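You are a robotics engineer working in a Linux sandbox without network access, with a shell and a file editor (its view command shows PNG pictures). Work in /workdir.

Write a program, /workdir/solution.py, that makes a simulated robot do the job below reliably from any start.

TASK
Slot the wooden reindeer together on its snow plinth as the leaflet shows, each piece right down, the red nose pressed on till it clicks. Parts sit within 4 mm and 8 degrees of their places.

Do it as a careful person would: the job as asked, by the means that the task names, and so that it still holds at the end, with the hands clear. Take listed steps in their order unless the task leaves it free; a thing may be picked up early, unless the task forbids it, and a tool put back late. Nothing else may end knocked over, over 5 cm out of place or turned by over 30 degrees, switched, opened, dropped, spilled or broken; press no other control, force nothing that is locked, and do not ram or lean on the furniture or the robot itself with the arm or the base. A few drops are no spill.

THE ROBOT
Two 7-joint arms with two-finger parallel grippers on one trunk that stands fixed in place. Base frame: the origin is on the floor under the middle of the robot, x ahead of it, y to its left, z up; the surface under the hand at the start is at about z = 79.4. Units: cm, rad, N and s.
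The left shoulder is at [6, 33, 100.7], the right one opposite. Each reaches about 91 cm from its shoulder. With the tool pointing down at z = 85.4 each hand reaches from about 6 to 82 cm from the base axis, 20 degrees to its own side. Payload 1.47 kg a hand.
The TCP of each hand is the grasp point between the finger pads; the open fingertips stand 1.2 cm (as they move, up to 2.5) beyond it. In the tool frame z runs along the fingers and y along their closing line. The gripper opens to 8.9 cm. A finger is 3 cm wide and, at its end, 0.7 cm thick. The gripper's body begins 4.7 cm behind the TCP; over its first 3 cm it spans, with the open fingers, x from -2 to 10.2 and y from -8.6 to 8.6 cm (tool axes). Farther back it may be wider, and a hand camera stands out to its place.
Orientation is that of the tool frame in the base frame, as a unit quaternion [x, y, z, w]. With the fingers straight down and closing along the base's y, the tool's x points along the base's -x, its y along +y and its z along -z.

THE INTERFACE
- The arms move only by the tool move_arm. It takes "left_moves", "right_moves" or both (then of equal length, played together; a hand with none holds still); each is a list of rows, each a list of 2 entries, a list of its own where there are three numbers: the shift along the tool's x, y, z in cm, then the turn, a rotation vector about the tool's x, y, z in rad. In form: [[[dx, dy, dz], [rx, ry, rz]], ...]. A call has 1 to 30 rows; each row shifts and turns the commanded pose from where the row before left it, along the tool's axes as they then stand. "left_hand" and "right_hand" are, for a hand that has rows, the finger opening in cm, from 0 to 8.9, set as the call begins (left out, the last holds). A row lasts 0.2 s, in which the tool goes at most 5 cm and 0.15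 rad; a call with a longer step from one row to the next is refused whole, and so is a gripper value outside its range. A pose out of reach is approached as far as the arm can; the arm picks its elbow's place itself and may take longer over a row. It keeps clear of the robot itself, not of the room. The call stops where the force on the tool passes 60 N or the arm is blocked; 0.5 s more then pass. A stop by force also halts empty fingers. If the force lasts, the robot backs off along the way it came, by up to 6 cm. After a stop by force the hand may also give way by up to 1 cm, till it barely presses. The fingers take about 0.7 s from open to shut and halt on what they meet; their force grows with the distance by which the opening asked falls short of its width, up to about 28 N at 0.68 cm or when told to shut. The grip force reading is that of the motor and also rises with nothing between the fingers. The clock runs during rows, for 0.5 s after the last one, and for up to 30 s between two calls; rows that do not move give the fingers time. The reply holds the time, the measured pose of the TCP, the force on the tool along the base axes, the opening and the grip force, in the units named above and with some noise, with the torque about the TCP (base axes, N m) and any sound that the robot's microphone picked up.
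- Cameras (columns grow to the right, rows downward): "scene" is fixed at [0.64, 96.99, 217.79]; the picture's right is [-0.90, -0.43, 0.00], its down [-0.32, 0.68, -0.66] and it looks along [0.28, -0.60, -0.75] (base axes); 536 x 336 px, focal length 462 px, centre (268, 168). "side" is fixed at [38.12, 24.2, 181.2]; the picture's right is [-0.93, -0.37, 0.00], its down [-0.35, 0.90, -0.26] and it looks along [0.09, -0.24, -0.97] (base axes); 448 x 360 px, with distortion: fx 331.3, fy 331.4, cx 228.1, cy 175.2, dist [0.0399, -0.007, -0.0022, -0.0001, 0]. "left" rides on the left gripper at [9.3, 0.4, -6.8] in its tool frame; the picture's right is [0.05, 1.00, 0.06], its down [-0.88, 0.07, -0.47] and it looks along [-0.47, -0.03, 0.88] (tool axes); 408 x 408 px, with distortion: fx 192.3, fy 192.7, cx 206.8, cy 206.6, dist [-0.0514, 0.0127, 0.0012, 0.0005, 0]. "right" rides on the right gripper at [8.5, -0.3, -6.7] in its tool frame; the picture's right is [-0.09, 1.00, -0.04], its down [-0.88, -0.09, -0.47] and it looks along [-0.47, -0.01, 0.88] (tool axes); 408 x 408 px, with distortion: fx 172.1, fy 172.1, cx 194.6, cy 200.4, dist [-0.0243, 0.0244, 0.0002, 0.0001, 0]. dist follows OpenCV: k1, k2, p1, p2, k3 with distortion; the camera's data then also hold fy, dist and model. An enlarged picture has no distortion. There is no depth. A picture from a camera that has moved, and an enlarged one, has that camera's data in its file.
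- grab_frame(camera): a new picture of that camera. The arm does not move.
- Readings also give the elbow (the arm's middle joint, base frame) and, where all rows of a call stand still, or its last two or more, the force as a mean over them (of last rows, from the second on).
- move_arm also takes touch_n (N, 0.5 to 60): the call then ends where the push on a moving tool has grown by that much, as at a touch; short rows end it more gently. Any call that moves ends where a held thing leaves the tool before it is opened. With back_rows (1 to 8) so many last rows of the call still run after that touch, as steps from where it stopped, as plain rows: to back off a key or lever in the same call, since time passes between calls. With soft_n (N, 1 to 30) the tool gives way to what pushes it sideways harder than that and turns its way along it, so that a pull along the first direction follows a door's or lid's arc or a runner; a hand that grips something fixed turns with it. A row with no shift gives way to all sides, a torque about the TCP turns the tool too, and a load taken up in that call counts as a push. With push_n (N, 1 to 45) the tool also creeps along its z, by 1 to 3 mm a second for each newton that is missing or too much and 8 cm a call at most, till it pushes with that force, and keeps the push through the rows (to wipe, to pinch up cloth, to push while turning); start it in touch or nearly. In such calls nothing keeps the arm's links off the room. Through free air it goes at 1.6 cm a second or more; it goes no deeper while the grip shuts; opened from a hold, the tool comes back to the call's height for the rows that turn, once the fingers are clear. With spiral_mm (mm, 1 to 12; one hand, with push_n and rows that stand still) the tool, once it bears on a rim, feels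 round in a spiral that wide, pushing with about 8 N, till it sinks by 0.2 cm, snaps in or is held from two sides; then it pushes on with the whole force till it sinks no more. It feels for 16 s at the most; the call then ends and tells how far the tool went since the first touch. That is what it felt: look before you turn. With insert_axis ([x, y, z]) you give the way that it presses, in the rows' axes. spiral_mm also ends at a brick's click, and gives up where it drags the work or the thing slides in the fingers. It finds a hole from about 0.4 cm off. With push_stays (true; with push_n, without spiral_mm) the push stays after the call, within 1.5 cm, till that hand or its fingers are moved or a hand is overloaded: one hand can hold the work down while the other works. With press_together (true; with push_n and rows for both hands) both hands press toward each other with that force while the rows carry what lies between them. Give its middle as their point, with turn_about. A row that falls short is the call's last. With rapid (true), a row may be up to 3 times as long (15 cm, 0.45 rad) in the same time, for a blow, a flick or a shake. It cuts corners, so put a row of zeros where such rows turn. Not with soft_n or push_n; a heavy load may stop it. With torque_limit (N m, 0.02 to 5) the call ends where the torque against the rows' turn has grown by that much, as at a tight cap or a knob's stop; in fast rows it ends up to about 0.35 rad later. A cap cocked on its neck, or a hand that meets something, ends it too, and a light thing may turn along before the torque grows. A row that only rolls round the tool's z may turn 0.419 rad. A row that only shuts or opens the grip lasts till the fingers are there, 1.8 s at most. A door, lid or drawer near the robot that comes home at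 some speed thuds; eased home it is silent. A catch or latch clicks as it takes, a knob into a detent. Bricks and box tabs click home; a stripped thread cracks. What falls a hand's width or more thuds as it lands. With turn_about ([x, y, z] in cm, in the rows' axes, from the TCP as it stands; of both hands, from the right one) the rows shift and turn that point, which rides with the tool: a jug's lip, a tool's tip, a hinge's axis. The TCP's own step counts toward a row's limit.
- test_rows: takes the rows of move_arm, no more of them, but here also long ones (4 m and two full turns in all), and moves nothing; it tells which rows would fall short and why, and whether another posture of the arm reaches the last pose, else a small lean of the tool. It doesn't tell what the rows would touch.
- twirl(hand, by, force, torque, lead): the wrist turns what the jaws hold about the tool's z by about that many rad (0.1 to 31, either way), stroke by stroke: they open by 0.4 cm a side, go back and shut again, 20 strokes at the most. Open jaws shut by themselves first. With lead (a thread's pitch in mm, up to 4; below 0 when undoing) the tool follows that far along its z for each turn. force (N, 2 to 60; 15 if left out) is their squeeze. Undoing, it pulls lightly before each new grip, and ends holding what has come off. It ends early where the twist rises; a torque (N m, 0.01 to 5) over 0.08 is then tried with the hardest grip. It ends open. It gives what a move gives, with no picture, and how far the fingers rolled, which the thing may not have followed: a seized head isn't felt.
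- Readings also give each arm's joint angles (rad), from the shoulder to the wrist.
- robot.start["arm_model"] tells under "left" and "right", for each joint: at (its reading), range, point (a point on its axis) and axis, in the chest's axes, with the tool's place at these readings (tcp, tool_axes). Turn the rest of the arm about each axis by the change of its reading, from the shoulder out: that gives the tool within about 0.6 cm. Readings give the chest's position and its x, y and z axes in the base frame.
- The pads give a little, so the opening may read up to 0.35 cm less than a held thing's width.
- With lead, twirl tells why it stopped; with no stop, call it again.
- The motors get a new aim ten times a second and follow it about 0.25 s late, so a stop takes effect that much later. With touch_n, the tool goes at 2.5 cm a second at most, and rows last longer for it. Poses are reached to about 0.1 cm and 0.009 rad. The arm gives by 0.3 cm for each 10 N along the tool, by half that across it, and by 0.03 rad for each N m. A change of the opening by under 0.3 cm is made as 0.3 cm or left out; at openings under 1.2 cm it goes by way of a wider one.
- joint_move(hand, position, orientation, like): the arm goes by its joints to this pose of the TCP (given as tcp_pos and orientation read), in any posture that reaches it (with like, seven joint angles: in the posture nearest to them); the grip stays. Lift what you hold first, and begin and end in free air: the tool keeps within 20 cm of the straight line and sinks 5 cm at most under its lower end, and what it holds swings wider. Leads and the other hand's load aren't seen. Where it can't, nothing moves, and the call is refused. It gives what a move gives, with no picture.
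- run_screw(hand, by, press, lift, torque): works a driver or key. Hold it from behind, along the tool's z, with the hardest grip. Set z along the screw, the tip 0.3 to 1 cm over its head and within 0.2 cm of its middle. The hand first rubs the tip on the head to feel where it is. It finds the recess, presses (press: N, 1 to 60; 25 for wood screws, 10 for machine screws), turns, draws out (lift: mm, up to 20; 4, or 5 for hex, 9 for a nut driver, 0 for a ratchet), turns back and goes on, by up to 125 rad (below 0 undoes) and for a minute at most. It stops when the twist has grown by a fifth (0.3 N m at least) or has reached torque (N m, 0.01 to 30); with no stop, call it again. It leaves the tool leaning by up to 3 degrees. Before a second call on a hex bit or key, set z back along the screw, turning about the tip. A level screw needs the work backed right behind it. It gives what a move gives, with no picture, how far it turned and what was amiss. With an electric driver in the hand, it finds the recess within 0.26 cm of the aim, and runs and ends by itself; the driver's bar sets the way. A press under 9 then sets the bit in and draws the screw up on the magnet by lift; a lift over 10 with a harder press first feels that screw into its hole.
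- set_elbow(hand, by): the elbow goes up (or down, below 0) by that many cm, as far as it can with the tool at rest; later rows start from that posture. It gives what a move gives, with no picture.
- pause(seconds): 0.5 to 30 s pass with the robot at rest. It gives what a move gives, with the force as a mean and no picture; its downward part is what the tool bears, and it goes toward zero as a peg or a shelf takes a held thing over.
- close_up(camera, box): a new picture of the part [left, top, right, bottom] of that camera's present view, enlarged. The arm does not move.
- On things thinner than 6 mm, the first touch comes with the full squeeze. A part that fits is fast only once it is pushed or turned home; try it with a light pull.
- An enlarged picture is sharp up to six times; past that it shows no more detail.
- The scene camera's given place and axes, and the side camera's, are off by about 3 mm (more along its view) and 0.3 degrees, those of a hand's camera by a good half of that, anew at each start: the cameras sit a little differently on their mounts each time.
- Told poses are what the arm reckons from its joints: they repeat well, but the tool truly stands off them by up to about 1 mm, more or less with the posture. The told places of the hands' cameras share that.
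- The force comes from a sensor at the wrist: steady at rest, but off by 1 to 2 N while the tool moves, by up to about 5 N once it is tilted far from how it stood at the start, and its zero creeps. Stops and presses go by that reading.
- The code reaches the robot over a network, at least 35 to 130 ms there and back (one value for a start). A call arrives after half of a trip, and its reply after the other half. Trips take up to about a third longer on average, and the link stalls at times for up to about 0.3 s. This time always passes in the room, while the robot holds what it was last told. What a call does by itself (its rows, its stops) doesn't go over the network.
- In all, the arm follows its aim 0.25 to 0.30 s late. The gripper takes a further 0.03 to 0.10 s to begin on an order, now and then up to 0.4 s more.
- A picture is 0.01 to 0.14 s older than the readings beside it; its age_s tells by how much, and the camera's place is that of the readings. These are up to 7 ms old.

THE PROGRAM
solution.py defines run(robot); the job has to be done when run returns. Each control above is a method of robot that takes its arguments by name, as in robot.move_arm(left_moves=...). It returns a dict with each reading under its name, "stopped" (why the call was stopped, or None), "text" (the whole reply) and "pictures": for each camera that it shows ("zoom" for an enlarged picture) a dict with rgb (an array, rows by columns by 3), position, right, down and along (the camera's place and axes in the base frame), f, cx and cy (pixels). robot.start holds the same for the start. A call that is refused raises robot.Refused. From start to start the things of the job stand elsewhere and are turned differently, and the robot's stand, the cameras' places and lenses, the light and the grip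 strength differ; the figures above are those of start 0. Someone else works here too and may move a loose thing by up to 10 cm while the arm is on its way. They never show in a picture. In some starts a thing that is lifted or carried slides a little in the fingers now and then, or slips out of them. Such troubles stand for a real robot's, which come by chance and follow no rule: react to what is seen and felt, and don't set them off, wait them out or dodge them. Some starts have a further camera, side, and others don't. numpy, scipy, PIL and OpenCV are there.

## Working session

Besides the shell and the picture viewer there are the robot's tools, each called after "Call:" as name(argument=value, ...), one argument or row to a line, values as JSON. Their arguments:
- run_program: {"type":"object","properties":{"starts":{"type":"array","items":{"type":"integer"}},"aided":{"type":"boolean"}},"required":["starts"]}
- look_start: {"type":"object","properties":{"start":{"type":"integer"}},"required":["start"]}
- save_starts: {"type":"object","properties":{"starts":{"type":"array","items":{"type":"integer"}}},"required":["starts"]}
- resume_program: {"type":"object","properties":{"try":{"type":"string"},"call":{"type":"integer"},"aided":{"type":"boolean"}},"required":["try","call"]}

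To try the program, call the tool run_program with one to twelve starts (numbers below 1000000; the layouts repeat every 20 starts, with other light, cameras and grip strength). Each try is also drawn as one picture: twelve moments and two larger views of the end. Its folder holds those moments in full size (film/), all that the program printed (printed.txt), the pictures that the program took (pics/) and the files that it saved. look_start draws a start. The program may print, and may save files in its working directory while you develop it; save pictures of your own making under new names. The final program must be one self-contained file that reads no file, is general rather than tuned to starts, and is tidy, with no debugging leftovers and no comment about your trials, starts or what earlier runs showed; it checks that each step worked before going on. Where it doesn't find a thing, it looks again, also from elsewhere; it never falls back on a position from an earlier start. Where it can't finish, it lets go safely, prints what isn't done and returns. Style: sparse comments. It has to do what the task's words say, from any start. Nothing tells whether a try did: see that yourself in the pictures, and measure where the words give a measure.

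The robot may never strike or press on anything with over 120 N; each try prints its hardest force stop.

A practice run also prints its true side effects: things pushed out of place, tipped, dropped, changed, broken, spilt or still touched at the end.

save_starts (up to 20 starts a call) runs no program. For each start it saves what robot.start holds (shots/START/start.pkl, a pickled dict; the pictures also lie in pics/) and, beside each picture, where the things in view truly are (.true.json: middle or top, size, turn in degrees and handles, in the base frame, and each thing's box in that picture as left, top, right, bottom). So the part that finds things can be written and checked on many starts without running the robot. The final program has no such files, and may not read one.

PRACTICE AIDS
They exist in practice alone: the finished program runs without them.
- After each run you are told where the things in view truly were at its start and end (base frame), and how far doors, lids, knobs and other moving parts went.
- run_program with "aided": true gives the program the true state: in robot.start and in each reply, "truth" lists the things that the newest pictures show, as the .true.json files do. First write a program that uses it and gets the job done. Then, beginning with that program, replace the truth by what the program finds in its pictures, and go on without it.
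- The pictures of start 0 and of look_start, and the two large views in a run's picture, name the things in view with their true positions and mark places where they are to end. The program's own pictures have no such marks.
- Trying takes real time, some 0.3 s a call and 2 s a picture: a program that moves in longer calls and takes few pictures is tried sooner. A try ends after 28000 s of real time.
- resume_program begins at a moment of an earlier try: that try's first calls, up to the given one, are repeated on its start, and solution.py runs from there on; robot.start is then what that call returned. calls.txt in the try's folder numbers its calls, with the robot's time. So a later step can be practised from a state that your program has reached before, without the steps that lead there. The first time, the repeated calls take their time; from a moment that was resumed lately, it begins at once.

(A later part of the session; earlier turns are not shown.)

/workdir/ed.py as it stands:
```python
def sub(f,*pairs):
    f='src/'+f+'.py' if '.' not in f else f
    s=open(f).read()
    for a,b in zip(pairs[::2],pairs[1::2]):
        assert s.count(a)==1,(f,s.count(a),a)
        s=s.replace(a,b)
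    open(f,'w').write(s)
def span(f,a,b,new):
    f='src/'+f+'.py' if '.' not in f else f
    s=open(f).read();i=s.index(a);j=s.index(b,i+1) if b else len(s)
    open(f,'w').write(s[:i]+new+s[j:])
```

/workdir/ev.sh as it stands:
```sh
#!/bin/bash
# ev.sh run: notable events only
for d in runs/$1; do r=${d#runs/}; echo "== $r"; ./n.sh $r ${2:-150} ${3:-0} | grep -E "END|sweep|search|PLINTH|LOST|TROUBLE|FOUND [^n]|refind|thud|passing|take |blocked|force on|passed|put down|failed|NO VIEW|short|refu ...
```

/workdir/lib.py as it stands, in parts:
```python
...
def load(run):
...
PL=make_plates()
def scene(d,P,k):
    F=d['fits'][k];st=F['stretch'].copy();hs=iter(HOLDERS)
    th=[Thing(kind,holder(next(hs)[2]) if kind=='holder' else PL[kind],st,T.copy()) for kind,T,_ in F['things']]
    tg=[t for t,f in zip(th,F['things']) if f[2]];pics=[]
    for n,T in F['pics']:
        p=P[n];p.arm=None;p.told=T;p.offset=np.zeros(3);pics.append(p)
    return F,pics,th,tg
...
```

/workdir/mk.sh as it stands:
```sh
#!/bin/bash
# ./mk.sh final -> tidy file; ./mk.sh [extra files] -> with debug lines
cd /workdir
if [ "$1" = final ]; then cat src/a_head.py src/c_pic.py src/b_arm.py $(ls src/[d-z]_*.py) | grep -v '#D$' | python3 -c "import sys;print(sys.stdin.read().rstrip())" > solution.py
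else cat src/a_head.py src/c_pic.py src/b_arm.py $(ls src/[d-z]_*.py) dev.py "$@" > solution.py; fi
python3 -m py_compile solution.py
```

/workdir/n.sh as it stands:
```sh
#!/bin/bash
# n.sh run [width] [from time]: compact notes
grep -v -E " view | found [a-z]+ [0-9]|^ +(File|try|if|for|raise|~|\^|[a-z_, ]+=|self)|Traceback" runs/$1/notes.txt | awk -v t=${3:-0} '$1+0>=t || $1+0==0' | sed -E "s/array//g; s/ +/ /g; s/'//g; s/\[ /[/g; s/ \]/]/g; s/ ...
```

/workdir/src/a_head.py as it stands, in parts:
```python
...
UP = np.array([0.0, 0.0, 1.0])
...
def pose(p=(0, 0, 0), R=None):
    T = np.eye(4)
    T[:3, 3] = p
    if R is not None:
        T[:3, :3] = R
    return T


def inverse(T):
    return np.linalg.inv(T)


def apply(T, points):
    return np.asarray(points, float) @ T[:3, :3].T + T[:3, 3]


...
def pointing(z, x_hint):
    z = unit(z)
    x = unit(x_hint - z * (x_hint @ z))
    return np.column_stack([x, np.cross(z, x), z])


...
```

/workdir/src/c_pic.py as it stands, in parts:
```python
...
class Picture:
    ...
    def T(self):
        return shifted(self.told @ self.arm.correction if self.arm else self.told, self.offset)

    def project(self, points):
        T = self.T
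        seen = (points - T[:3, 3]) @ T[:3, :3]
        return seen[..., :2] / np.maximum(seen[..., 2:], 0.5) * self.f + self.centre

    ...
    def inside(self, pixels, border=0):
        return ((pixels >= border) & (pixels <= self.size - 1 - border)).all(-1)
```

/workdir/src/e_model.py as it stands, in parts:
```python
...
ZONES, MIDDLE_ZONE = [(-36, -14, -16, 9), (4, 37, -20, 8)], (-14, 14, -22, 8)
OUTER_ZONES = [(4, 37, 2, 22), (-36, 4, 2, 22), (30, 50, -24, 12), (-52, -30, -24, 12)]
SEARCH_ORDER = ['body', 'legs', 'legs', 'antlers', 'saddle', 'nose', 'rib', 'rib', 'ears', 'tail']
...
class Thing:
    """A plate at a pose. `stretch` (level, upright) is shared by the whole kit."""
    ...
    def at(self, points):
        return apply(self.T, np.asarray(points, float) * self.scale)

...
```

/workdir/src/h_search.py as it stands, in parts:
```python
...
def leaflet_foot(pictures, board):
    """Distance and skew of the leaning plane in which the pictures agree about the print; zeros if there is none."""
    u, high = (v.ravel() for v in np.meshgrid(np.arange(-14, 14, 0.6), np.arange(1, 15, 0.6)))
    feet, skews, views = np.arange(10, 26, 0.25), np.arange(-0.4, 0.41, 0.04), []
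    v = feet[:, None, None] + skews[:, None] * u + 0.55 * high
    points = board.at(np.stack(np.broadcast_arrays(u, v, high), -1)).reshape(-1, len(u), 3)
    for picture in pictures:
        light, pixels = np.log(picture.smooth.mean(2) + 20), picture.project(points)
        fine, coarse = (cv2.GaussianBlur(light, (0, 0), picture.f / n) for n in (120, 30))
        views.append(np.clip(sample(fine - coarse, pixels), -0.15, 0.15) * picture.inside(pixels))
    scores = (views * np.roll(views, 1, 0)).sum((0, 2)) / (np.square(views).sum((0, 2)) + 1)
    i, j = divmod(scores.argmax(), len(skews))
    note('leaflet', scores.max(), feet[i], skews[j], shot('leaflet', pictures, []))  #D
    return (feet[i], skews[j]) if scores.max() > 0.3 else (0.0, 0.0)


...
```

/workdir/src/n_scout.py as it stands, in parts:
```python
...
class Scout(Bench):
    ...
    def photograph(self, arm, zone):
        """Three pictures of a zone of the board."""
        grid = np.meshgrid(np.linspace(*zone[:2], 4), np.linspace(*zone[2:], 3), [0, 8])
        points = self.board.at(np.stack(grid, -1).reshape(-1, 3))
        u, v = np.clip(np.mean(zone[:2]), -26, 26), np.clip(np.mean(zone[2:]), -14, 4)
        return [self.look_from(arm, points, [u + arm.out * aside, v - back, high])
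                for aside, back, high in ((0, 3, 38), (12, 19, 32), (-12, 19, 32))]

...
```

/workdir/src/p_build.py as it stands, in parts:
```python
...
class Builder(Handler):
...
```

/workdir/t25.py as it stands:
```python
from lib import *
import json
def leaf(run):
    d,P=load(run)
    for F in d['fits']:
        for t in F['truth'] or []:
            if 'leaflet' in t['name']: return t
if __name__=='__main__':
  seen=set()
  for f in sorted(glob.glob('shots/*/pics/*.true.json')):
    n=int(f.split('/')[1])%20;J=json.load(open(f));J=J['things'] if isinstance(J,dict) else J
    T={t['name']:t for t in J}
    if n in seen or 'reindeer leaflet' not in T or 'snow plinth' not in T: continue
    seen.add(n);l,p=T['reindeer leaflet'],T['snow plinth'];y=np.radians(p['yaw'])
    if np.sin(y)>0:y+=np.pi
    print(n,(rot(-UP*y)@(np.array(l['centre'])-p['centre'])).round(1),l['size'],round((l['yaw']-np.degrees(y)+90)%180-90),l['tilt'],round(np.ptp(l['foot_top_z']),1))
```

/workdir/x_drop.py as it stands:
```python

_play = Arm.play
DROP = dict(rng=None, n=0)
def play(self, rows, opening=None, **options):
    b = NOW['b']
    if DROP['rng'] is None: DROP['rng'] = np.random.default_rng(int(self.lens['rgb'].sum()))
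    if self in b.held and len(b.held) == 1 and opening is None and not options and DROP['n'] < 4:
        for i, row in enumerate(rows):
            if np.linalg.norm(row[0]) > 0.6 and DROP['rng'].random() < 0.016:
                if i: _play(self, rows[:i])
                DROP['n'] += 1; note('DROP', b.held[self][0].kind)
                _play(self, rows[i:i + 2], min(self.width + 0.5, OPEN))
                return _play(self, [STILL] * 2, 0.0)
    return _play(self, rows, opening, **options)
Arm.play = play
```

```bash
cd /workdir && export OMP_NUM_THREADS=1 OPENBLAS_NUM_THREADS=1 && python3 - <<'E'
from ed import *
sub('e_model','''OUTER_ZONES = [''','''LEAFLET_ZONE = (-12, 12, 10, 26)
OUTER_ZONES = [''')
E
cat > t27.py <<'E'
from t25 import *
for run in [r[5:] for g in sys.argv[1:] for r in sorted(glob.glob('runs/'+g))]:
    d,P=load(run);l=leaf(run)
    lv=lambda T:pose(T[:3,3],pointing(UP,T[:3,0]))
    ks=[k for k,F in enumerate(d['fits']) if F['tag']=='survey']
    F,pics,th,tg=scene(d,P,ks[0]);board=Thing('board',PL['board'],F['stretch'],lv(th[0].T))
    c=apply(inverse(board.T),l['centre']);a=np.radians((l['yaw']-np.degrees(np.arctan2(board.T[1,0],board.T[0,0]))+90)%180-90)
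    foot=(c[1]-l['size'][1]/2/np.cos(a)-c[0]*np.tan(a))/F['stretch'][0]
    pts=board.at([[x,foot+3,6] for x in range(-12,13,3)]);best=(0,None)
    for k,G in enumerate(d['fits']):
        if G['tag'] in('search','leaflet'):
            pp=scene(d,P,k)[1];n=np.mean([p.inside(p.project(pts)).mean() for p in pp])
            if n>best[0]:best=(n,pp)
    if best[0]>.5: print(run,'true %.1f %.2f'%(foot,np.tan(a)),'vis %.2f'%best[0],end=' ');leaflet_foot(best[1],board)
E
python3 t27.py '058*' '061*'
```

```text
058_start400 true 12.3 -0.05 vis 0.74 leaflet 0.11133417 16.5 -2.220446049250313e-16 
058_start402 true 14.8 0.01 vis 0.63 leaflet 0.29439387 15.0 -2.220446049250313e-16 
058_start408 true 18.6 0.15 vis 0.67 leaflet 0.32180953 18.75 0.23999999999999966 
058_start415 true 12.3 -0.01 vis 0.85 leaflet 0.5217643 12.25 -0.0400000000000002 
058_start418 true 15.4 0.06 vis 0.89 leaflet 0.78822875 15.75 0.03999999999999976 
061_start426 true 13.9 0.02 vis 0.63 leaflet 0.5354035 14.0 -2.220446049250313e-16 
061_start430 true 18.6 -0.07 vis 0.59 leaflet 0.2746125 19.0 -0.16000000000000014 
061_start439 true 21.6 -0.02 vis 0.67 leaflet 0.21639858 22.25 0.1599999999999997 
061_start442 true 14.9 0.01 vis 0.74 leaflet 0.32851335 15.0 -2.220446049250313e-16 
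061_start445 true 15.4 0.13 vis 0.89 leaflet 0.70735544 16.0 0.11999999999999977 
061_start448 true 18.8 0.15 vis 0.59 leaflet 0.29809442 18.75 0.19999999999999962 
```

```bash
cd /workdir && cat > x_leaf.py <<'E'

def assemble(self):
    for arm in self.arms:
        leaflet_foot(self.photograph(arm, LEAFLET_ZONE), self.board)
Builder.assemble = assemble
E
./mk.sh x_leaf.py
```

```text
(no output)
```

Call:
run_program(
  starts=[439,400,430,441],
  aided=true,
)

```text
start 439: the program ran to its end; ended at 124 s after 73 calls; force stops 0; side effects: none; picture: runs/062_start439/film.png
truly, at the start (base frame, cm): pair of legs middle [61.5, 34.5, 82.2], turned -9.0 degrees; pair of legs middle [64.1, 21.1, 82.2], turned 6.0 degrees; reindeer rib middle [52.6, 30.6, 79.2], turned 100.0 degrees; reindeer rib middle [52.6, 19.1, 79.2], turned 109.0 degrees; red saddle middle [44.6, 23.3, 79.5], turned 100.0 degrees; white tail middle [50.5, -16.5, 79.1], turned 100.0 degrees; pair of ears middle [51.5, -30.7, 78.1], turned 99.0 degrees; pair of antlers middle [59.0, -22.8, 81.2], turned 96.0 degrees; reindeer body middle [70.8, -21.0, 82.2], turned -80.0 degrees; red nose middle [56.1, -11.7, 77.2], turned 133.0 degrees; reindeer board middle [57.4, 0.3, 76.5], turned -80.0 degrees; snow plinth middle [61.4, 2.0, 77.2], turned -80.0 degrees
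truly, at the end (base frame, cm): pair of legs middle [61.5, 34.5, 82.2], turned -9.0 degrees; pair of legs middle [64.1, 21.1, 82.2], turned 6.0 degrees; reindeer rib middle [52.6, 30.6, 79.2], turned 100.0 degrees; reindeer rib middle [52.6, 19.1, 79.2], turned 109.0 degrees; red saddle middle [44.6, 23.3, 79.5], turned 100.0 degrees; white tail middle [50.5, -16.5, 79.1], turned 100.0 degrees; pair of ears middle [51.5, -30.7, 78.1], turned 99.0 degrees; pair of antlers middle [59.0, -22.8, 81.2], turned 96.0 degrees; reindeer body middle [70.8, -21.0, 82.2], turned -80.0 degrees; red nose middle [56.1, -11.7, 77.2], turned 133.0 degrees
The reindeer is built.

start 400: the program ran to its end; ended at 116 s after 70 calls; force stops 0; side effects: none; picture: runs/062_start400/film.png
truly, at the start (base frame, cm): pair of legs middle [70.1, 26.9, 86.0], turned 29.0 degrees; pair of legs middle [68.8, 15.8, 86.0], turned 82.0 degrees; reindeer rib middle [58.4, 29.6, 83.1], turned -115.0 degrees; reindeer rib middle [58.9, 17.2, 83.1], turned 82.0 degrees; red saddle middle [49.9, 24.9, 83.4], turned 82.0 degrees; white tail middle [44.3, -18.9, 83.0], turned 92.0 degrees; pair of ears middle [40.6, -33.3, 82.0], turned 82.0 degrees; pair of antlers middle [51.4, -28.4, 85.0], turned 81.0 degrees; reindeer body middle [62.2, -30.3, 86.0], turned -98.0 degrees; red nose middle [43.0, -13.0, 81.1], turned -136.0 degrees; reindeer board middle [55.4, -3.5, 80.5], turned -98.0 degrees; snow plinth middle [60.2, -3.1, 81.1], turned -98.0 degrees
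truly, at the end (base frame, cm): pair of legs middle [70.1, 26.9, 86.0], turned 29.0 degrees; pair of legs middle [68.8, 15.8, 86.0], turned 82.0 degrees; reindeer rib middle [58.4, 29.6, 83.1], turned -115.0 degrees; reindeer rib middle [58.9, 17.2, 83.1], turned 82.0 degrees; red saddle middle [49.9, 24.9, 83.4], turned 82.0 degrees; white tail middle [44.3, -18.9, 83.0], turned 92.0 degrees; pair of ears middle [40.6, -33.3, 82.0], turned 82.0 degrees; pair of antlers middle [51.4, -28.4, 85.0], turned 81.0 degrees; reindeer body middle [62.2, -30.3, 86.0], turned -98.0 degrees; red nose middle [43.0, -13.0, 81.1], turned -136.0 degrees; brass candle cup middle [61.3, -52.3, 81.8], turned -105.0 degrees
The reindeer is built.

start 430: the program ran to its end; ended at 116 s after 69 calls; force stops 0; side effects: none; picture: runs/062_start430/film.png
truly, at the start (base frame, cm): pair of legs middle [55.7, 19.8, 79.4], turned 31.0 degrees; pair of legs middle [55.5, 11.0, 79.4], turned 3.0 degrees; reindeer rib middle [46.6, 20.4, 76.7], turned 90.0 degrees; reindeer rib middle [44.4, 9.9, 76.7], turned 98.0 degrees; red saddle middle [37.6, 14.7, 76.9], turned 90.0 degrees; white tail middle [36.7, -25.0, 76.6], turned 90.0 degrees; pair of ears middle [38.3, -38.1, 75.6], turned 83.0 degrees; pair of antlers middle [43.4, -32.3, 78.4], turned 93.0 degrees; reindeer body middle [55.6, -32.9, 79.4], turned -90.0 degrees; red nose middle [37.5, -19.0, 74.8], turned -90.0 degrees; reindeer board middle [46.2, -9.9, 74.2], turned -90.0 degrees; snow plinth middle [50.4, -8.9, 74.8], turned -90.0 degrees; reindeer leaflet middle [77.5, -9.7, 86.1], turned -94.0 degrees
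truly, at the end (base frame, cm): pair of legs middle [55.7, 19.8, 79.4], turned 31.0 degrees; pair of legs middle [55.5, 11.0, 79.4], turned 3.0 degrees; reindeer rib middle [46.6, 20.4, 76.7], turned 90.0 degrees; reindeer rib middle [44.4, 9.9, 76.7], turned 98.0 degrees; red saddle middle [37.6, 14.7, 76.9], turned 90.0 degrees; white tail middle [36.7, -25.0, 76.6], turned 90.0 degrees; pair of ears middle [38.3, -38.1, 75.6], turned 83.0 degrees; pair of antlers middle [43.4, -32.3, 78.4], turned 93.0 degrees; reindeer body middle [55.6, -32.9, 79.4], turned -90.0 degrees; red nose middle [37.5, -19.0, 74.8], turned -90.0 degrees; reindeer board middle [46.2, -9.9, 74.2], turned -90.0 degrees; snow plinth middle [50.4, -8.9, 74.8], turned -90.0 degrees; brass candle cup middle [56.7, -65.3, 75.6], turned -136.0 degrees
The reindeer is built.

start 441: the program ran to its end; ended at 134 s after 72 calls; force stops 0; side effects: none; picture: runs/062_start441/film.png
truly, at the start (base frame, cm): pair of legs middle [68.8, 27.5, 78.1], turned 6.0 degrees; pair of legs middle [65.3, 14.4, 78.1], turned 20.0 degrees; reindeer rib middle [57.5, 29.1, 75.3], turned 68.0 degrees; reindeer rib middle [56.3, 16.7, 75.3], turned 76.0 degrees; red saddle middle [48.8, 24.6, 75.6], turned 76.0 degrees; white tail middle [37.8, -14.8, 75.2], turned 76.0 degrees; pair of ears middle [36.3, -27.3, 74.3], turned 82.0 degrees; pair of antlers middle [46.8, -24.3, 77.1], turned 77.0 degrees; reindeer body middle [54.7, -27.4, 78.1], turned -104.0 degrees; red nose middle [41.3, -4.1, 73.5], turned -19.0 degrees; reindeer board middle [51.1, -2.1, 72.9], turned -104.0 degrees; snow plinth middle [55.6, -2.2, 73.5], turned -104.0 degrees
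truly, at the end (base frame, cm): pair of legs middle [68.8, 27.5, 78.1], turned 6.0 degrees; pair of legs middle [65.3, 14.4, 78.1], turned 20.0 degrees; reindeer rib middle [57.5, 29.1, 75.3], turned 68.0 degrees; reindeer rib middle [56.3, 16.7, 75.3], turned 76.0 degrees; red saddle middle [48.8, 24.6, 75.6], turned 76.0 degrees; white tail middle [37.8, -14.8, 75.2], turned 76.0 degrees; pair of ears middle [36.3, -27.3, 74.3], turned 82.0 degrees; pair of antlers middle [46.8, -24.3, 77.1], turned 77.0 degrees; reindeer body middle [54.7, -27.4, 78.1], turned -104.0 degrees; red nose middle [41.3, -4.1, 73.5], turned -19.0 degrees; brass candle cup middle [55.6, -53.4, 74.2], turned -157.0 degrees; brass candle cup middle [59.3, -61.8, 74.2], turned -91.0 degrees; beeswax candle middle [66.6, -59.5, 77.1], turned -157.0 degrees; brass candle cup middle [48.9, -70.4, 74.2], turned -131.0 degrees
The reindeer is built.
```

```bash
cd /workdir && grep -H -E "leaflet|NO VIEW" runs/062*/notes.txt | cut -c1-120; export OMP_NUM_THREADS=1; python3 t27.py '062*' 2>&1 | tail -4
```

```text
runs/062_start400/notes.txt:  97.4 leaflet 0.81 12.5 -0.04 #3
runs/062_start400/notes.txt: 112.1 leaflet 0.86 12.25 -0.04 #4
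runs/062_start430/notes.txt:  98.5 leaflet 0.86 19.0 -0.08 #2
runs/062_start430/notes.txt: 111.6 leaflet 0.86 19.25 -0.08 #3
runs/062_start439/notes.txt: 107.0 leaflet 0.85 22.25 -0.04 #4
runs/062_start439/notes.txt: 119.8 leaflet 0.6 22.25 -0.0 #5
runs/062_start441/notes.txt: 115.2 leaflet 0.77 21.5 -0.28 #4
runs/062_start441/notes.txt: 127.3 leaflet 0.85 21.5 -0.32 #5
062_start400 true 12.3 -0.05 vis 1.00 leaflet 0.80745476 12.5 -0.0400000000000002 
062_start430 true 18.6 -0.07 vis 1.00 leaflet 0.85647386 19.0 -0.08000000000000018 
062_start439 true 21.6 -0.02 vis 1.00 leaflet 0.84573954 22.25 -0.0400000000000002 
062_start441 true 21.0 -0.30 vis 1.00 leaflet 0.77248025 21.5 -0.2800000000000001 
```

```bash
cd /workdir && python3 - <<'E'
from ed import *
sub('h_search','if scores.max() > 0.3 else (0.0, 0.0)','if scores.max() > 0.4 else (0.0, 0.0)')
E
./mk.sh x_drop.py
```

```text
(no output)
```

Call:
run_program(
  starts=[439,426,442,451,453],
  aided=true,
)

```text
start 439: the program ran to its end; ended at 1207 s after 713 calls; force stops 0; side effects: none; picture: runs/063_start439/film.png
truly, at the start (base frame, cm): pair of legs middle [61.5, 34.5, 82.2], turned -9.0 degrees; pair of legs middle [64.1, 21.1, 82.2], turned 6.0 degrees; reindeer rib middle [52.6, 30.6, 79.2], turned 100.0 degrees; reindeer rib middle [52.6, 19.1, 79.2], turned 109.0 degrees; red saddle middle [44.6, 23.3, 79.5], turned 100.0 degrees; white tail middle [50.5, -16.5, 79.1], turned 100.0 degrees; pair of ears middle [51.5, -30.7, 78.1], turned 99.0 degrees; pair of antlers middle [59.0, -22.8, 81.2], turned 96.0 degrees; reindeer body middle [70.8, -21.0, 82.2], turned -80.0 degrees; red nose middle [56.1, -11.7, 77.2], turned 133.0 degrees; reindeer board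 middle [57.4, 0.3, 76.5], turned -80.0 degrees; snow plinth middle [61.4, 2.0, 77.2], turned -80.0 degrees
truly, at the end (base frame, cm): pair of legs middle [62.6, -2.8, 82.8], turned 10.0 degrees; pair of legs middle [60.9, 7.0, 82.8], turned -170.0 degrees; reindeer rib middle [62.2, -0.4, 88.1], turned -170.0 degrees; reindeer rib middle [61.4, 4.6, 88.1], turned -170.0 degrees; red saddle middle [61.8, 2.1, 88.4], turned 10.0 degrees; white tail middle [60.6, 8.9, 90.1], turned -171.0 degrees; pair of ears middle [62.9, -4.6, 95.9], turned 10.0 degrees; pair of antlers middle [63.3, -6.8, 98.7], turned 10.0 degrees; reindeer body middle [62.2, -0.7, 90.7], turned -80.0 degrees; red nose middle [64.0, -10.6, 96.2], turned 117.0 degrees
Trying again: the legs slipped out of the fingers.
Trying again: the rib slipped out of the fingers.
Trying again: the tail slipped out of the fingers.
Trying again: the tail could not be gripped.
Trying again: the ears could not be seen in place.
The reindeer is built.

start 426: the program ran to its end; ended at 4467 s after 2333 calls; force stops 0; side effects: none; picture: runs/063_start426/film.png
truly, at the start (base frame, cm): pair of legs middle [71.6, 18.0, 71.6], turned -17.0 degrees; pair of legs middle [66.9, 10.4, 71.6], turned 175.0 degrees; reindeer rib middle [65.3, 23.7, 68.8], turned 55.0 degrees; reindeer rib middle [59.0, 14.8, 68.8], turned 55.0 degrees; red saddle middle [55.1, 24.2, 69.1], turned 55.0 degrees; white tail middle [30.3, -7.0, 68.7], turned 62.0 degrees; pair of ears middle [26.7, -17.1, 67.7], turned 66.0 degrees; pair of antlers middle [35.2, -17.6, 70.6], turned 55.0 degrees; reindeer body middle [44.4, -24.0, 71.5], turned -124.0 degrees; red nose middle [31.2, -1.4, 66.9],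 turned 3.0 degrees; reindeer leaflet middle [65.4, -20.4, 77.6], turned -124.0 degrees; snow plinth middle [52.0, -1.5, 66.9], turned -125.0 degrees; reindeer board middle [48.1, 0.1, 66.3], turned -125.0 degrees; beeswax candle middle [44.0, -50.5, 70.2], turned -172.0 degrees
truly, at the end (base frame, cm): pair of legs middle [54.7, 2.4, 72.1], turned 146.0 degrees; pair of legs middle [49.3, -5.5, 72.1], turned 146.0 degrees; reindeer rib middle [41.6, 3.5, 68.8], turned -4.0 degrees; reindeer rib middle [43.6, 12.2, 67.1], turned 0.0 degrees; red saddle middle [55.1, 24.2, 69.1], turned 55.0 degrees; white tail middle [30.3, -7.0, 68.7], turned 62.0 degrees; pair of ears middle [26.7, -17.1, 67.7], turned 66.0 degrees; pair of antlers middle [35.2, -17.6, 70.6], turned 55.0 degrees; reindeer body middle [46.9, 7.9, 67.6], turned -111.0 degrees; red nose middle [48.1, -2.8, 68.7], turned 71.0 degrees; beeswax candle middle [44.0, -50.5, 70.2], turned -172.0 degrees; brass candle cup middle [37.1, -49.7, 67.7], turned -179.0 degrees; brass candle cup middle [38.2, -56.2, 67.7], turned -128.0 degrees; beeswax candle middle [44.4, -60.2, 70.2], turned -95.0 degrees; beeswax candle middle [49.6, -59.1, 70.2], turned -141.0 degrees; brass candle cup middle [22.9, -57.4, 67.7], turned -105.0 degrees
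Trying again: the legs slipped out of the fingers.
Trying again: the legs slipped out of the fingers.
Trying again: the legs slipped out of the fingers.
Trying again: the legs slipped out of the fingers.
Trying again: the body slipped out of the fingers.
Trying again: the nose slipped out of the fingers.
Trying again: the nose would not stand on its hole.
Trying again: the nose would not stand on its hole.
Trying again: the nose would not stand on its hole.
Trying again: the nose would not stand on its hole.
Trying again: the front rib and the seat could not both be seen.
Trying again: the front rib and the seat could not both be seen.
Trying again: the front rib and the seat could not both be seen.
Trying again: the front rib and the seat could not both be seen.
Trying again: the front rib and the seat could not both be seen.
Trying again: the front rib and the seat could not both be seen.
Trying again: the front rib and the seat could not both be seen.
Not done: front rib, hind rib, saddle, tail, ears, antlers (the front rib and the seat could not both be seen).

start 442: the program ran to its end; ended at 429 s after 314 calls; force stops 0; side effects: deer nose on the floor; deer legs was dropped, not set down; picture: runs/063_start442/film.png
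truly, at the start (base frame, cm): pair of legs middle [72.4, 18.8, 74.2], turned 69.0 degrees; pair of legs middle [68.0, 9.9, 74.2], turned 154.0 degrees; reindeer rib middle [62.4, 22.6, 71.5], turned 75.0 degrees; reindeer rib middle [59.7, 12.1, 71.5], turned 75.0 degrees; red saddle middle [54.1, 19.0, 71.8], turned 80.0 degrees; white tail middle [42.2, -17.1, 71.4], turned 75.0 degrees; pair of ears middle [36.3, -29.3, 70.5], turned 75.0 degrees; pair of antlers middle [50.4, -26.0, 73.2], turned 77.0 degrees; reindeer body middle [57.8, -29.0, 74.2], turned -105.0 degrees; red nose middle [40.9, -7.3, 69.7], turned -27.0 degrees; snow plinth middle [58.8, -5.5, 69.7], turned -105.0 degrees; reindeer board middle [54.6, -5.3, 69.1], turned -105.0 degrees; reindeer leaflet middle [82.5, -3.1, 80.5], turned -104.0 degrees
truly, at the end (base frame, cm): pair of legs middle [60.0, -1.0, 74.8], turned -15.0 degrees; pair of legs middle [57.6, -10.1, 74.8], turned 165.0 degrees; reindeer rib middle [62.4, 22.6, 71.5], turned 75.0 degrees; reindeer rib middle [59.7, 12.1, 71.5], turned 75.0 degrees; red saddle middle [54.1, 19.0, 71.8], turned 80.0 degrees; white tail middle [42.2, -17.1, 71.4], turned 75.0 degrees; pair of ears middle [36.3, -29.3, 70.5], turned 75.0 degrees; pair of antlers middle [50.4, -26.0, 73.2], turned 77.0 degrees; reindeer body middle [58.1, -8.1, 81.8], turned -105.0 degrees; red nose middle [26.4, -20.7, 0.4], turned -144.0 degrees; brass candle cup middle [57.5, -53.4, 70.3], turned -126.0 degrees; brass candle cup middle [53.4, -62.9, 70.3], turned -75.0 degrees; brass candle cup middle [64.3, -55.7, 70.3], turned -95.0 degrees
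Trying again: the nose slipped out of the fingers.
Not done: nose, front rib, hind rib, saddle, tail, ears, antlers (the nose could not be found).

start 451: the program ran to its end; ended at 1254 s after 728 calls; force stops 0; side effects: none; picture: runs/063_start451/film.png
truly, at the start (base frame, cm): pair of legs middle [49.7, 26.4, 80.4], turned 163.0 degrees; pair of legs middle [51.9, 13.3, 80.4], turned -138.0 degrees; reindeer rib middle [41.9, 23.4, 77.7], turned 97.0 degrees; reindeer rib middle [45.1, 11.5, 77.7], turned 105.0 degrees; red saddle middle [32.4, 18.0, 78.0], turned 103.0 degrees; white tail middle [38.0, -20.1, 77.6], turned 97.0 degrees; pair of ears middle [40.6, -30.3, 76.7], turned 105.0 degrees; pair of antlers middle [45.9, -27.6, 79.4], turned 97.0 degrees; reindeer body middle [54.5, -24.0, 80.3], turned -86.0 degrees; red nose middle [34.8, -15.4, 75.9], turned 178.0 degrees; snow plinth middle [48.9, -3.5, 75.9], turned -83.0 degrees; reindeer board middle [45.0, -4.9, 75.3], turned -83.0 degrees; reindeer leaflet middle [77.2, -2.5, 86.7], turned -95.0 degrees
truly, at the end (base frame, cm): pair of legs middle [49.6, -8.0, 80.9], turned -172.0 degrees; pair of legs middle [48.3, 1.2, 80.9], turned 8.0 degrees; reindeer rib middle [49.3, -5.7, 85.5], turned 8.0 degrees; reindeer rib middle [48.6, -1.1, 85.5], turned 8.0 degrees; red saddle middle [49.0, -3.4, 85.8], turned -172.0 degrees; white tail middle [48.1, 2.9, 87.3], turned 8.0 degrees; pair of ears middle [49.8, -9.7, 92.3], turned -172.0 degrees; pair of antlers middle [50.1, -11.7, 94.8], turned 8.0 degrees; reindeer body middle [49.3, -6.0, 87.8], turned -82.0 degrees; red nose middle [50.6, -15.3, 92.6], turned -166.0 degrees; brass candle cup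 middle [64.2, -53.5, 76.6], turned -34.0 degrees; reindeer board middle [45.0, -4.9, 75.3], turned -83.0 degrees; snow plinth middle [48.9, -3.4, 75.9], turned -82.0 degrees
Trying again: the legs could not be seen in place.
Trying again: the body slipped out of the fingers.
Trying again: the body and the seat could not both be seen.
Trying again: the nose had been moved.
Trying again: the rib slipped out of the fingers.
The reindeer is built.

start 453: the program ran to its end; ended at 924 s after 571 calls; force stops 1, the hardest at 60 N; side effects: none; picture: runs/063_start453/film.png
truly, at the start (base frame, cm): pair of legs middle [61.2, 28.0, 82.9], turned -176.0 degrees; pair of legs middle [62.1, 19.2, 82.9], turned -153.0 degrees; reindeer rib middle [53.5, 29.1, 79.9], turned 96.0 degrees; reindeer rib middle [53.1, 17.2, 79.9], turned 96.0 degrees; red saddle middle [43.2, 22.1, 80.2], turned 96.0 degrees; white tail middle [46.4, -19.2, 79.8], turned 96.0 degrees; pair of ears middle [45.4, -33.5, 78.7], turned 101.0 degrees; pair of antlers middle [54.4, -25.3, 81.8], turned 109.0 degrees; reindeer body middle [66.8, -25.4, 82.8], turned -84.0 degrees; red nose middle [48.5, -3.8, 77.9], turned 6.0 degrees; reindeer board middle [54.6, -2.5, 77.2], turned -84.0 degrees; snow plinth middle [58.9, -1.1, 77.9], turned -84.0 degrees
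truly, at the end (base frame, cm): pair of legs middle [58.4, 4.0, 83.5], turned -174.0 degrees; pair of legs middle [59.5, -6.2, 83.5], turned -174.0 degrees; reindeer rib middle [58.7, 1.5, 88.7], turned 6.0 degrees; reindeer rib middle [59.2, -3.6, 88.7], turned -174.0 degrees; red saddle middle [59.0, -1.1, 89.0], turned -174.0 degrees; white tail middle [58.2, 6.0, 90.7], turned -174.0 degrees; pair of ears middle [59.6, -8.0, 96.4], turned -174.0 degrees; pair of antlers middle [59.9, -10.3, 99.3], turned -174.0 degrees; reindeer body middle [59.2, -4.0, 91.3], turned -84.0 degrees; red nose middle [60.3, -14.3, 96.8], turned 6.0 degrees
Trying again: the rib slipped out of the fingers.
Trying again: the saddle slipped out of the fingers.
Trying again: the tail slipped out of the fingers.
The reindeer is built.
```

```bash
cd /workdir && ./ev.sh '063_start453' 170 && ./ev.sh '063_start426' 150 | head -70
```

```text
== 063_start453
 20.1 sweep left -4.29 [1.27 -.42 -.98 2.49 .04 .54 -3.06] [-1.54 .84 1.86 2.44 -.72 .69 -2.52]
 425.0 LOST rib slipped out of the fingers [-30.36 -2.22 14.39]
 425.0 TROUBLE the rib slipped out of the fingers
 456.5 FOUND rib .89 [-33.75 -6.24 .98] y [.03 -.28 .96] z [-.81 -.57 -.14] true [.07 .06 -.06] 99
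 456.5 search rib [-42.91 -18.91 -14.26 9.74] #63 cpu 79 s 310 MB
 456.5 passing 2.99 2
 500.9 take right tip [2. 0 2.21] [. 0 -1.] [-3.93 -12.5 10.2] [-.07 -.71 -.7]
 580.7 LOST saddle slipped out of the fingers [-24.46 -13.38 17.21]
 580.7 TROUBLE the saddle slipped out of the fingers
 614.2 FOUND saddle .77 [-24.9 -13.43 3.2] y [0 .99 .13] z [0 -.13 .99] true [.08 .04 -.04] 6
 614.2 search saddle [-36.9 -12.9 -25.62 -1.62] #87 cpu 139 s 310 MB
 718.5 ! right move_arm [. -.1 1.1] stops so far: 1 the hardest at 60 N | row 2 right hand: the force on the tool passed its limit at 60 N the readings are from after the
 718.5 LOST tail slipped out of the fingers [16.79 -14.14 5.37]
 718.5 TROUBLE the tail slipped out of the fingers
 751.8 FOUND tail .78 [16.63 -14.42 2.82] y [-.01 1. -.01] z [0 .01 1.] true [-.19 .11 -.02] 0
 751.8 search tail [5.09 29.09 -26.39 -2.39] #106 cpu 155 s 310 MB
 923.6 END cpu 184 s 310 MB
== 063_start426
 167.3 ! left move_arm [.2 .4 -.5] heard: thud
 168.5 LOST legs slipped out of the fingers [-23.49 3.95 21.37]
 168.5 TROUBLE the legs slipped out of the fingers
 201.3 FOUND legs .94 [-33.13 13.97 -.13] y [0 .08 1.] z [-.37 .92 -.07] true [.02 -.02 .06] 94
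 201.3 search legs [-37.69 -13.69 -7.68 14.] #23 cpu 82 s 297 MB
 201.3 passing 2.12 1
 249.4 LOST legs slipped out of the fingers [-32.98 13.94 2.39]
 249.4 TROUBLE the legs slipped out of the fingers
 273.2 FOUND legs .94 [-33.5 14.02 -.15] y [. .07 1.] z [-.36 .93 -.07] true [.08 .06 .03] 94
 273.2 search legs [-48.06 -24.06 3.25 14.] #33 cpu 117 s 297 MB
 273.2 passing 2.14 1
 322.1 ! left move_arm [-1.4 -.5 .6] heard: thud | row 6 left hand: the held thing left the tool; the commanded pose is now the measured one
 322.1 LOST legs slipped out of the fingers [-33.47 14.03 15.57]
 322.1 TROUBLE the legs slipped out of the fingers
 344.3 FOUND legs .95 [-33.66 14.11 -.58] y [. 0 1.] z [-.27 .96 .] true [.04 .03 .11] 90
 344.3 search legs [-48.6 -24.6 3.34 14.] #43 cpu 157 s 297 MB
 344.3 passing 2.27 1
 398.4 take right tip [. 0 7.31] [. 0 -1.] [-5.18 -12.8 17.35] [-.06 -.85 -.53]
 416.8 ! right move_arm [1. -1.3 1.8] heard: thud
 418.0 LOST legs slipped out of the fingers [-5.25 -12.7 21.58]
 418.0 TROUBLE the legs slipped out of the fingers
 451.6 FOUND legs .93 [-11.44 -5.79 1.14] y [-.11 -.13 .99] z [-.73 -.67 -.17] true [.1  .06 .03] 100
 451.6 search legs [-17.75 6.25 -25.89 -1.89] #56 cpu 239 s 297 MB
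 451.6 passing 2.64 2
 505.6 take right tip [. 0 7.31] [. 0 -1.] [-4.17 -12.02 21.25] [-.05 -.92 -.4]
 573.0 LOST body slipped out of the fingers [22.85 6.55 12.52]
 573.0 TROUBLE the body slipped out of the fingers
 590.4 FOUND body .84 [22.41 6.54 5.31] y [-.03 1. -.] z [.01 0 1.] true [.08 .05 -.] 0
 590.4 search body [12.98 36.98 -4.84 14.] #79 cpu 295 s 297 MB
 683.0 refused it found no way there; nothing moved
 710.5 ! right move_arm [-.4 -.2 -.1] heard: thud
 711.7 LOST nose slipped out of the fingers [12.19 -11.35 23.32]
 711.7 TROUBLE the nose slipped out of the fingers
 711.7 put down nose [-. . 1.] [. . -1.]
 762.3 FOUND tail .73 [-16.86 3.91 2.4] y [.01 .51 .86] z [-1. 0 .01] true [34.66 17.02 -.12] 0
 762.3 search nose [-15.95 8.05 -24.45 -.45] #102 cpu 383 s 297 MB
 839.2 roll None None
 860.0 put down nose [. -. 1.] [-. . -1.]
 887.1 roll None None
 904.6 put down nose [. -. 1.] [-. . -1.]
 931.8 roll None None
 949.8 put down nose [-. . 1.] [. -. -1.]
 976.8 roll None None
 994.3 put down nose [-. -. 1.] [. . -1.]
1021.3 roll None None
1038.8 put down nose [-. . 1.] [. -. -1.]
1065.7 roll None None
1083.1 put down nose [-. -. 1.] [. . -1.]
1110.0 roll None None
1127.6 put down nose [. . 1.] [. . -1.]
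1154.4 roll None None
1171.8 put down nose [. -. 1.] [-. . -1.]
1198.6 roll None None
1216.2 put down nose [. -. 1.] [. . -1.]
1244.2 roll None None
1261.8 put down nose [-. . 1.] [. -. -1.]
1273.0 TROUBLE the nose would not stand on its hole
1304.1 search nose [-15.88 8.12 -24.46 -.46] #135 cpu 436 s 297 MB
1349.6 roll None None
1370.7 put down nose [-. -. 1.] [. . -1.]
1398.4 roll None None
1416.7 put down nose [. . 1.] [. . -1.]
1444.7 roll None None
1462.2 put down nose [. . 1.] [. . -1.]
1490.8 roll None None
1508.2 put down nose [. . 1.] [-. -. -1.]
1535.2 roll None None
1552.6 put down nose [. . 1.] [. . -1.]
1580.5 roll None None
```

View /workdir/runs/063_start426/film.png

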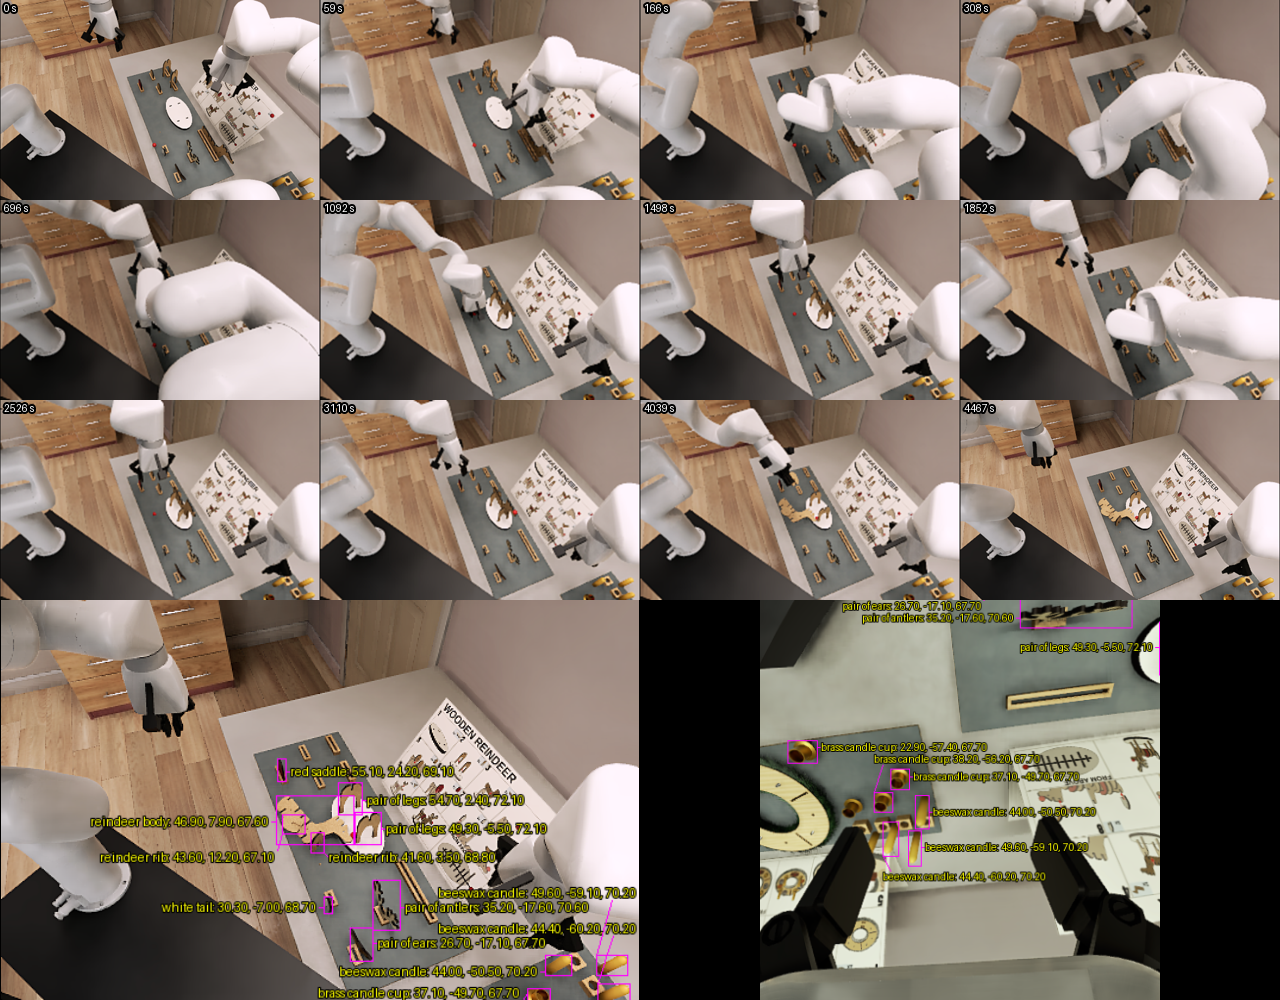

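```bash
cd /workdir && ./n.sh 063_start426 190 700 | head -24; echo ...; ./n.sh 063_start426 200 2850 | grep -v -E "confirm|lift|grip |pick nose|put down nose" | head -70
```

```text
 702.5 grip 1.8 1.83 [-.6 .1 .2] [-.07 -.03 -.04]
 704.0 lift [-.2 .3 .3]
 705.2 lift [. .1 -.2]
 705.2 confirm plinth #90 .99 [381] [0 -.07 0 .13 -.01 .26]
 709.4 DROP nose
 710.5 ! right move_arm [-.4 -.2 -.1] heard: thud
 711.7 LOST nose slipped out of the fingers [12.19 -11.35 23.32]
 711.7 TROUBLE the nose slipped out of the fingers
 711.7 put down nose [-. . 1.] [. . -1.]
 711.7 crowded right
 722.2 ! right move_arm [-.5 -.4 .7] row 14 right hand: touch
 725.4 crowded left
 747.5 support #91 [289 1.0 179 .99] [[.08 -.16 0  0  0  .18]] [-.13 0 .06]
 747.5 piece legs #92 .98 [-.07 -.04 .02 -.35 .51 .05] 0 [248 .97 281 .98] true [-.1  -.02 .12] 0
 747.5 SEATED front legs .02 .05 .22
 747.5 support #93 [141 .99 249 1.0] [[.02 -.01 0  0  0  -.06]] [-.12 -.03 .04]
 747.5 piece legs #94 .99 [.02 0 -.01 -.07 -.02 -.09] 0 [252 .98 262 .99] true [-.06 .02 .11] 0
 747.5 SEATED hind legs .04 .04 .25
 747.5 support #95 [210 .95 274 .9 229 .95 164 .98] [[.05 .05 -.06 -.25 .11 -.09] [.06 .08 -.06 -.01 .01 -.14]] [-.06 0 -.02]
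 747.5 piece body #96 .86 [.02 -.03 -.06 -.91 .11 -.03] 0 [456 .92 536 .81] true [-.02 -.01 .02] 0
 747.5 SEATED body .04 .03 .94
 762.3 board .77 [-.01 -.02 0 . 0 -.05]
 762.3 confirm antlers #97 .0 [] [. 0 . 0 0 -.]
 762.3 confirm saddle #98 .86 [86 70 118] [.02 .01 .01 .16 -.06 .38]
...
2893.8 FOUND nose 1.0 [-3.61 -11.36 .84] y [. 1. .] z [. 0 1.] true [.04 .03 .12] 145
2893.8 hole 42.42 -7.46 [-.19 .48 .86] 149.02 true [.04 .03 .12] 145 #233
2893.8 roll None None
2893.8 crowded left
2922.9 ! left move_arm [-.7 .8 .1] row 13 left hand: touch
2944.1 FOUND nose 1.0 [-3.57 -11.44 .87] y [. 1. .] z [. 0 1.] true [.06 .05 .16] 145
2944.1 hole 40.78 -6.77 [-.19 .48 .86] 149.02 true [.06 .05 .16] 145 #235
2944.1 roll right [43.99 10. 67.06]
2944.1 crowded right
2962.3 ! right move_arm [-.2 -.5 1.5] row 15 right hand: touch
2967.1 rolled [-.01 .05 -.19] [0 .15 -.27] [-.5 .8 3.6] true [.76 -2.15 .06] 3
2969.1 crowded left
2992.1 FOUND nose 1.0 [-4.94 -13.24 .72] y [. 1. .] z [. 0 1.] true [.07 0  .01] 0
2992.1 hole .0 -7.41 [.67 -.73 .1] 95.77 true [.07 0  .01] 0 #236
3021.6 support #239 [72 .94 273 .96] [[.02 .05 -.01 -.19 .11 .13]] [-.03 .03 .]
3021.6 piece nose #240 .98 [-.06 0 -.02 0 0 .] 0 [34 .97 12 .6] true [-.03 -.03 .1] 1
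3023.5 support #241 [66 .98 247 .94] [[.04 -.03 -.01 -.24 .1  .01]] [-.03 .01 .]
3023.5 piece nose #242 .98 [.05 -.01 .02 0 0 -.] 0 [34 .97 13 .65] true [0  -.06 .01] 0
3027.7 down [.03 .14 .] [.02 .02 .14 .13 -.03 -.01]
3030.9 support #243 [53 .94 255 .95] [[-.01 -.04 -.01 -.21 .1  .11]] [-.03 .02 .]
3030.9 piece nose #244 1.0 [.04 -.03 .02 0 0 -.] 0 [48 1.0 38 1.0] true [-.07 -.04 -.04] 0
3030.9 crowded right
3057.6 ! left move_arm [-1. .8 -.3] row 12 left hand: touch
3062.4 ! right move_arm [-1.2 -.2 .9] row 13 right hand: touch
3065.2 nose 6 [-1.8 -.9 5.8] [-.7 1.8 11.3] [.04 .07 -.04] [.09 0 -.02]
3068.1 nose 10 [-2.7 -1.5 10.7] [.3 1.6 11.1] [.03 .09 -.08] [.05 .01 -.02]
3070.9 nose 14 [-2.1 -1.3 14.2] [-.2 2.1 14.] [.1 .06 -.11] [.06 -.01 -.02]
3073.7 ! right move_arm [-2.1 -1.2 16.8] heard: snap
3073.7 nose 18 [-2.1 -1.2 16.8] [-1.1 2.7 18.7] [-.02 .04 -.21] [.06 -.02 -.03]
3080.1 crowded left
3087.9 support #245 [212 .87 157 .97] [[-.07 .16 -.02 -.16 .11 .46]] [.01 0 .02]
3087.9 piece nose #246 1.0 [.02 0 .01 0 0 .] 0 [48 1.0 38 1.0] true [.05 -.01 .01] 0
3087.9 SEATED nose .01 .03 .0
3096.7 crowded left
3106.0 elbow left [1.8 -.38 -1.51 2.32 -.26 .82 -2.75] [-1.32 .45 1.62 2.31 -.34 .84 -2.69]
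3110.5 board .74 [.04 .02 0 . 0 -.01]
3110.5 search rib [-14 14 -22 8] #252 cpu 611 s 316 MB
3144.1 pick rib left faces 1.21 tip [1.87 0 1.93] [. 1. .] [-.25 0 -.97] z [.14 .2 -.97]
3169.6 support #255 [269 .99 417 .92] [[.05 -.11 .02 -.09 .12 .17]] [0 .12 .02]
3169.6 piece rib #256 .85 [.27 .04 .09 0 -.52 .] 0 [58 .66 98 .96] true [-.04 .01 .05] 0
3171.7 support #257 [293 .95 408 .93] [[-.01 0  .02 -.13 .11 -.02]] [0 .11 .03]
3171.7 piece rib #258 .81 [.01 0 .02 0 -.02 .] 0 [57 .6 83 .95] true [-.1  -.06 .09] 1
3178.8 ! left move_arm [-2.6 1.3 1.4] row 3 left hand: touch
3178.8 down [.03 2.14 .01] [-.03 .02 2.14 0 -.06 -.3]
3181.2 support #259 [275 .11 415 .06] [[.05 .06 .01 .05 0  .47]] [-.01 0 -.01]
3181.2 piece rib #260 .41 [0 0 0 0 0 -.] 0 [59 .51 86 .35] true [-.11 -.04 .14] 1
3201.6 refind .9 [-.14 -.23 0 . 0 -.69] #261
3201.6 support #262 [285 .09 341 .13] [[-.53 .14 .02 .06 -.01 .24]] [-.01 0 -.02]
3201.6 piece rib #263 .55 [-.25 -.03 -.06 0 5.61 -.] 0 [58 .48 49 .63] true [-.07 -.01 -.] 1
3222.4 refind .87 [.54 -.2 0 . 0 -.59] #264
3222.4 support #265 [286 .08 342 .12] [[-.44 .03 -.01 .07 .01 1.3]] [. .01 .01]
3222.4 piece rib #266 .5 [. 0 0 0 0 .] 0 [56 .57 79 .44] true [-.08 .07 -.01] 1
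3222.4 crowded right
3238.8 refind .9 [.4 .03 0 . 0 -.84] #267
3238.8 support #268 [287 .06 425 .11] [[-.21 -.19 -.04 -.11 .03 -.51]] [.02 -.01 .04]
3238.8 piece rib #269 .66 [.31 -.02 .1 0 -6.19 .] 0 [56 .57 15 .75] true [-.1  .09 .07] 1
3238.8 TROUBLE the front rib and the seat could not both be seen
3238.8 put down rib [-. -. 1.] [.26 -.03 -.96]
3238.8 crowded left
3257.2 travel short left .43 .01 [-.34 .57 .86 2.39 -1.48 .49 1.64] [-.36 .6 .88 2.38 -1.48 .51 1.63]
3258.3 ! left move_arm [-2.1 1.2 1.9] row 3 left hand: touch
3273.4 support #270 [301 .94 170 .98] [[.28 .1  0  0  0  .48]] [-.16 .03 .04]
3273.4 piece legs #271 .99 [. -.06 -.01 -.5 .45 .36] 0 [247 1.0 220 .99] true [-.11 .04 .1] 0
3273.4 SEATED front legs .05 .03 .31
3273.4 support #272 [135 .68 276 .99] [[.04 -.02 0  0  0  -.1]] [-.16 .01 .02]
3273.4 piece legs #273 .84 [-.03 -.02 -.04 -.19 -.13 .24] 0 [256 .69 226 1.0] true [-.06 -.02 .07] 0
3273.4 SEATED hind legs .02 .0 .33
3273.4 support #274 [212 1.0 271 .67 264 1.0 146 .99] [[.13 .03 -.06 -.53 .15 .53] [.  .06 -.06 -.15 0  .38]] [-.08 .02 -.02]
3273.4 piece body #275 .18 [. 0 . 0 . .] 45 [427 .08 497 .26] true [5.49 -11.89 7.88] 0
3315.9 board .72 [-.04 -.02 0 . 0 -.05]
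```

```bash
cd /workdir && ./n.sh 063_start453 330 705 | head -12
```

```text
 709.4 confirm tail #96 .94 [49] [.16 -.07 0 -.51 .05 -.04]
 713.5 grip .6 .59 [. -.2 1.] [.04 .05 .]
 714.9 lift [.1 -.2 .]
 715.9 DROP tail
 718.5 ! right move_arm [. -.1 1.1] stops so far: 1 the hardest at 60 N | row 2 right hand: the force on the tool passed its limit at 60 N the readings are from after the stop; the commanded pose is now the measured one
 718.5 LOST tail slipped out of the fingers [16.79 -14.14 5.37]
 718.5 TROUBLE the tail slipped out of the fingers
 730.1 support #97 [225 .99 142 .99] [[.09 -.02 0  0  0  -.05]] [.07 .07 -.04]
 730.1 piece legs #98 .98 [.06 .02 .03 -.12 -.32 -.15] 0 [259 .98 235 .98] true [-.07 .02 -.02] 0
 730.1 SEATED front legs .05 .05 .17
 730.1 support #99 [141 .99 308 .99] [[.02 .01 0  0  0  .04]] [.07 .06 -.03]
 730.1 piece legs #100 .98 [.04 .01 .02 -.03 -.03 -.03] 0 [234 .99 224 .97] true [-.03 -.01 -.02] 0
```

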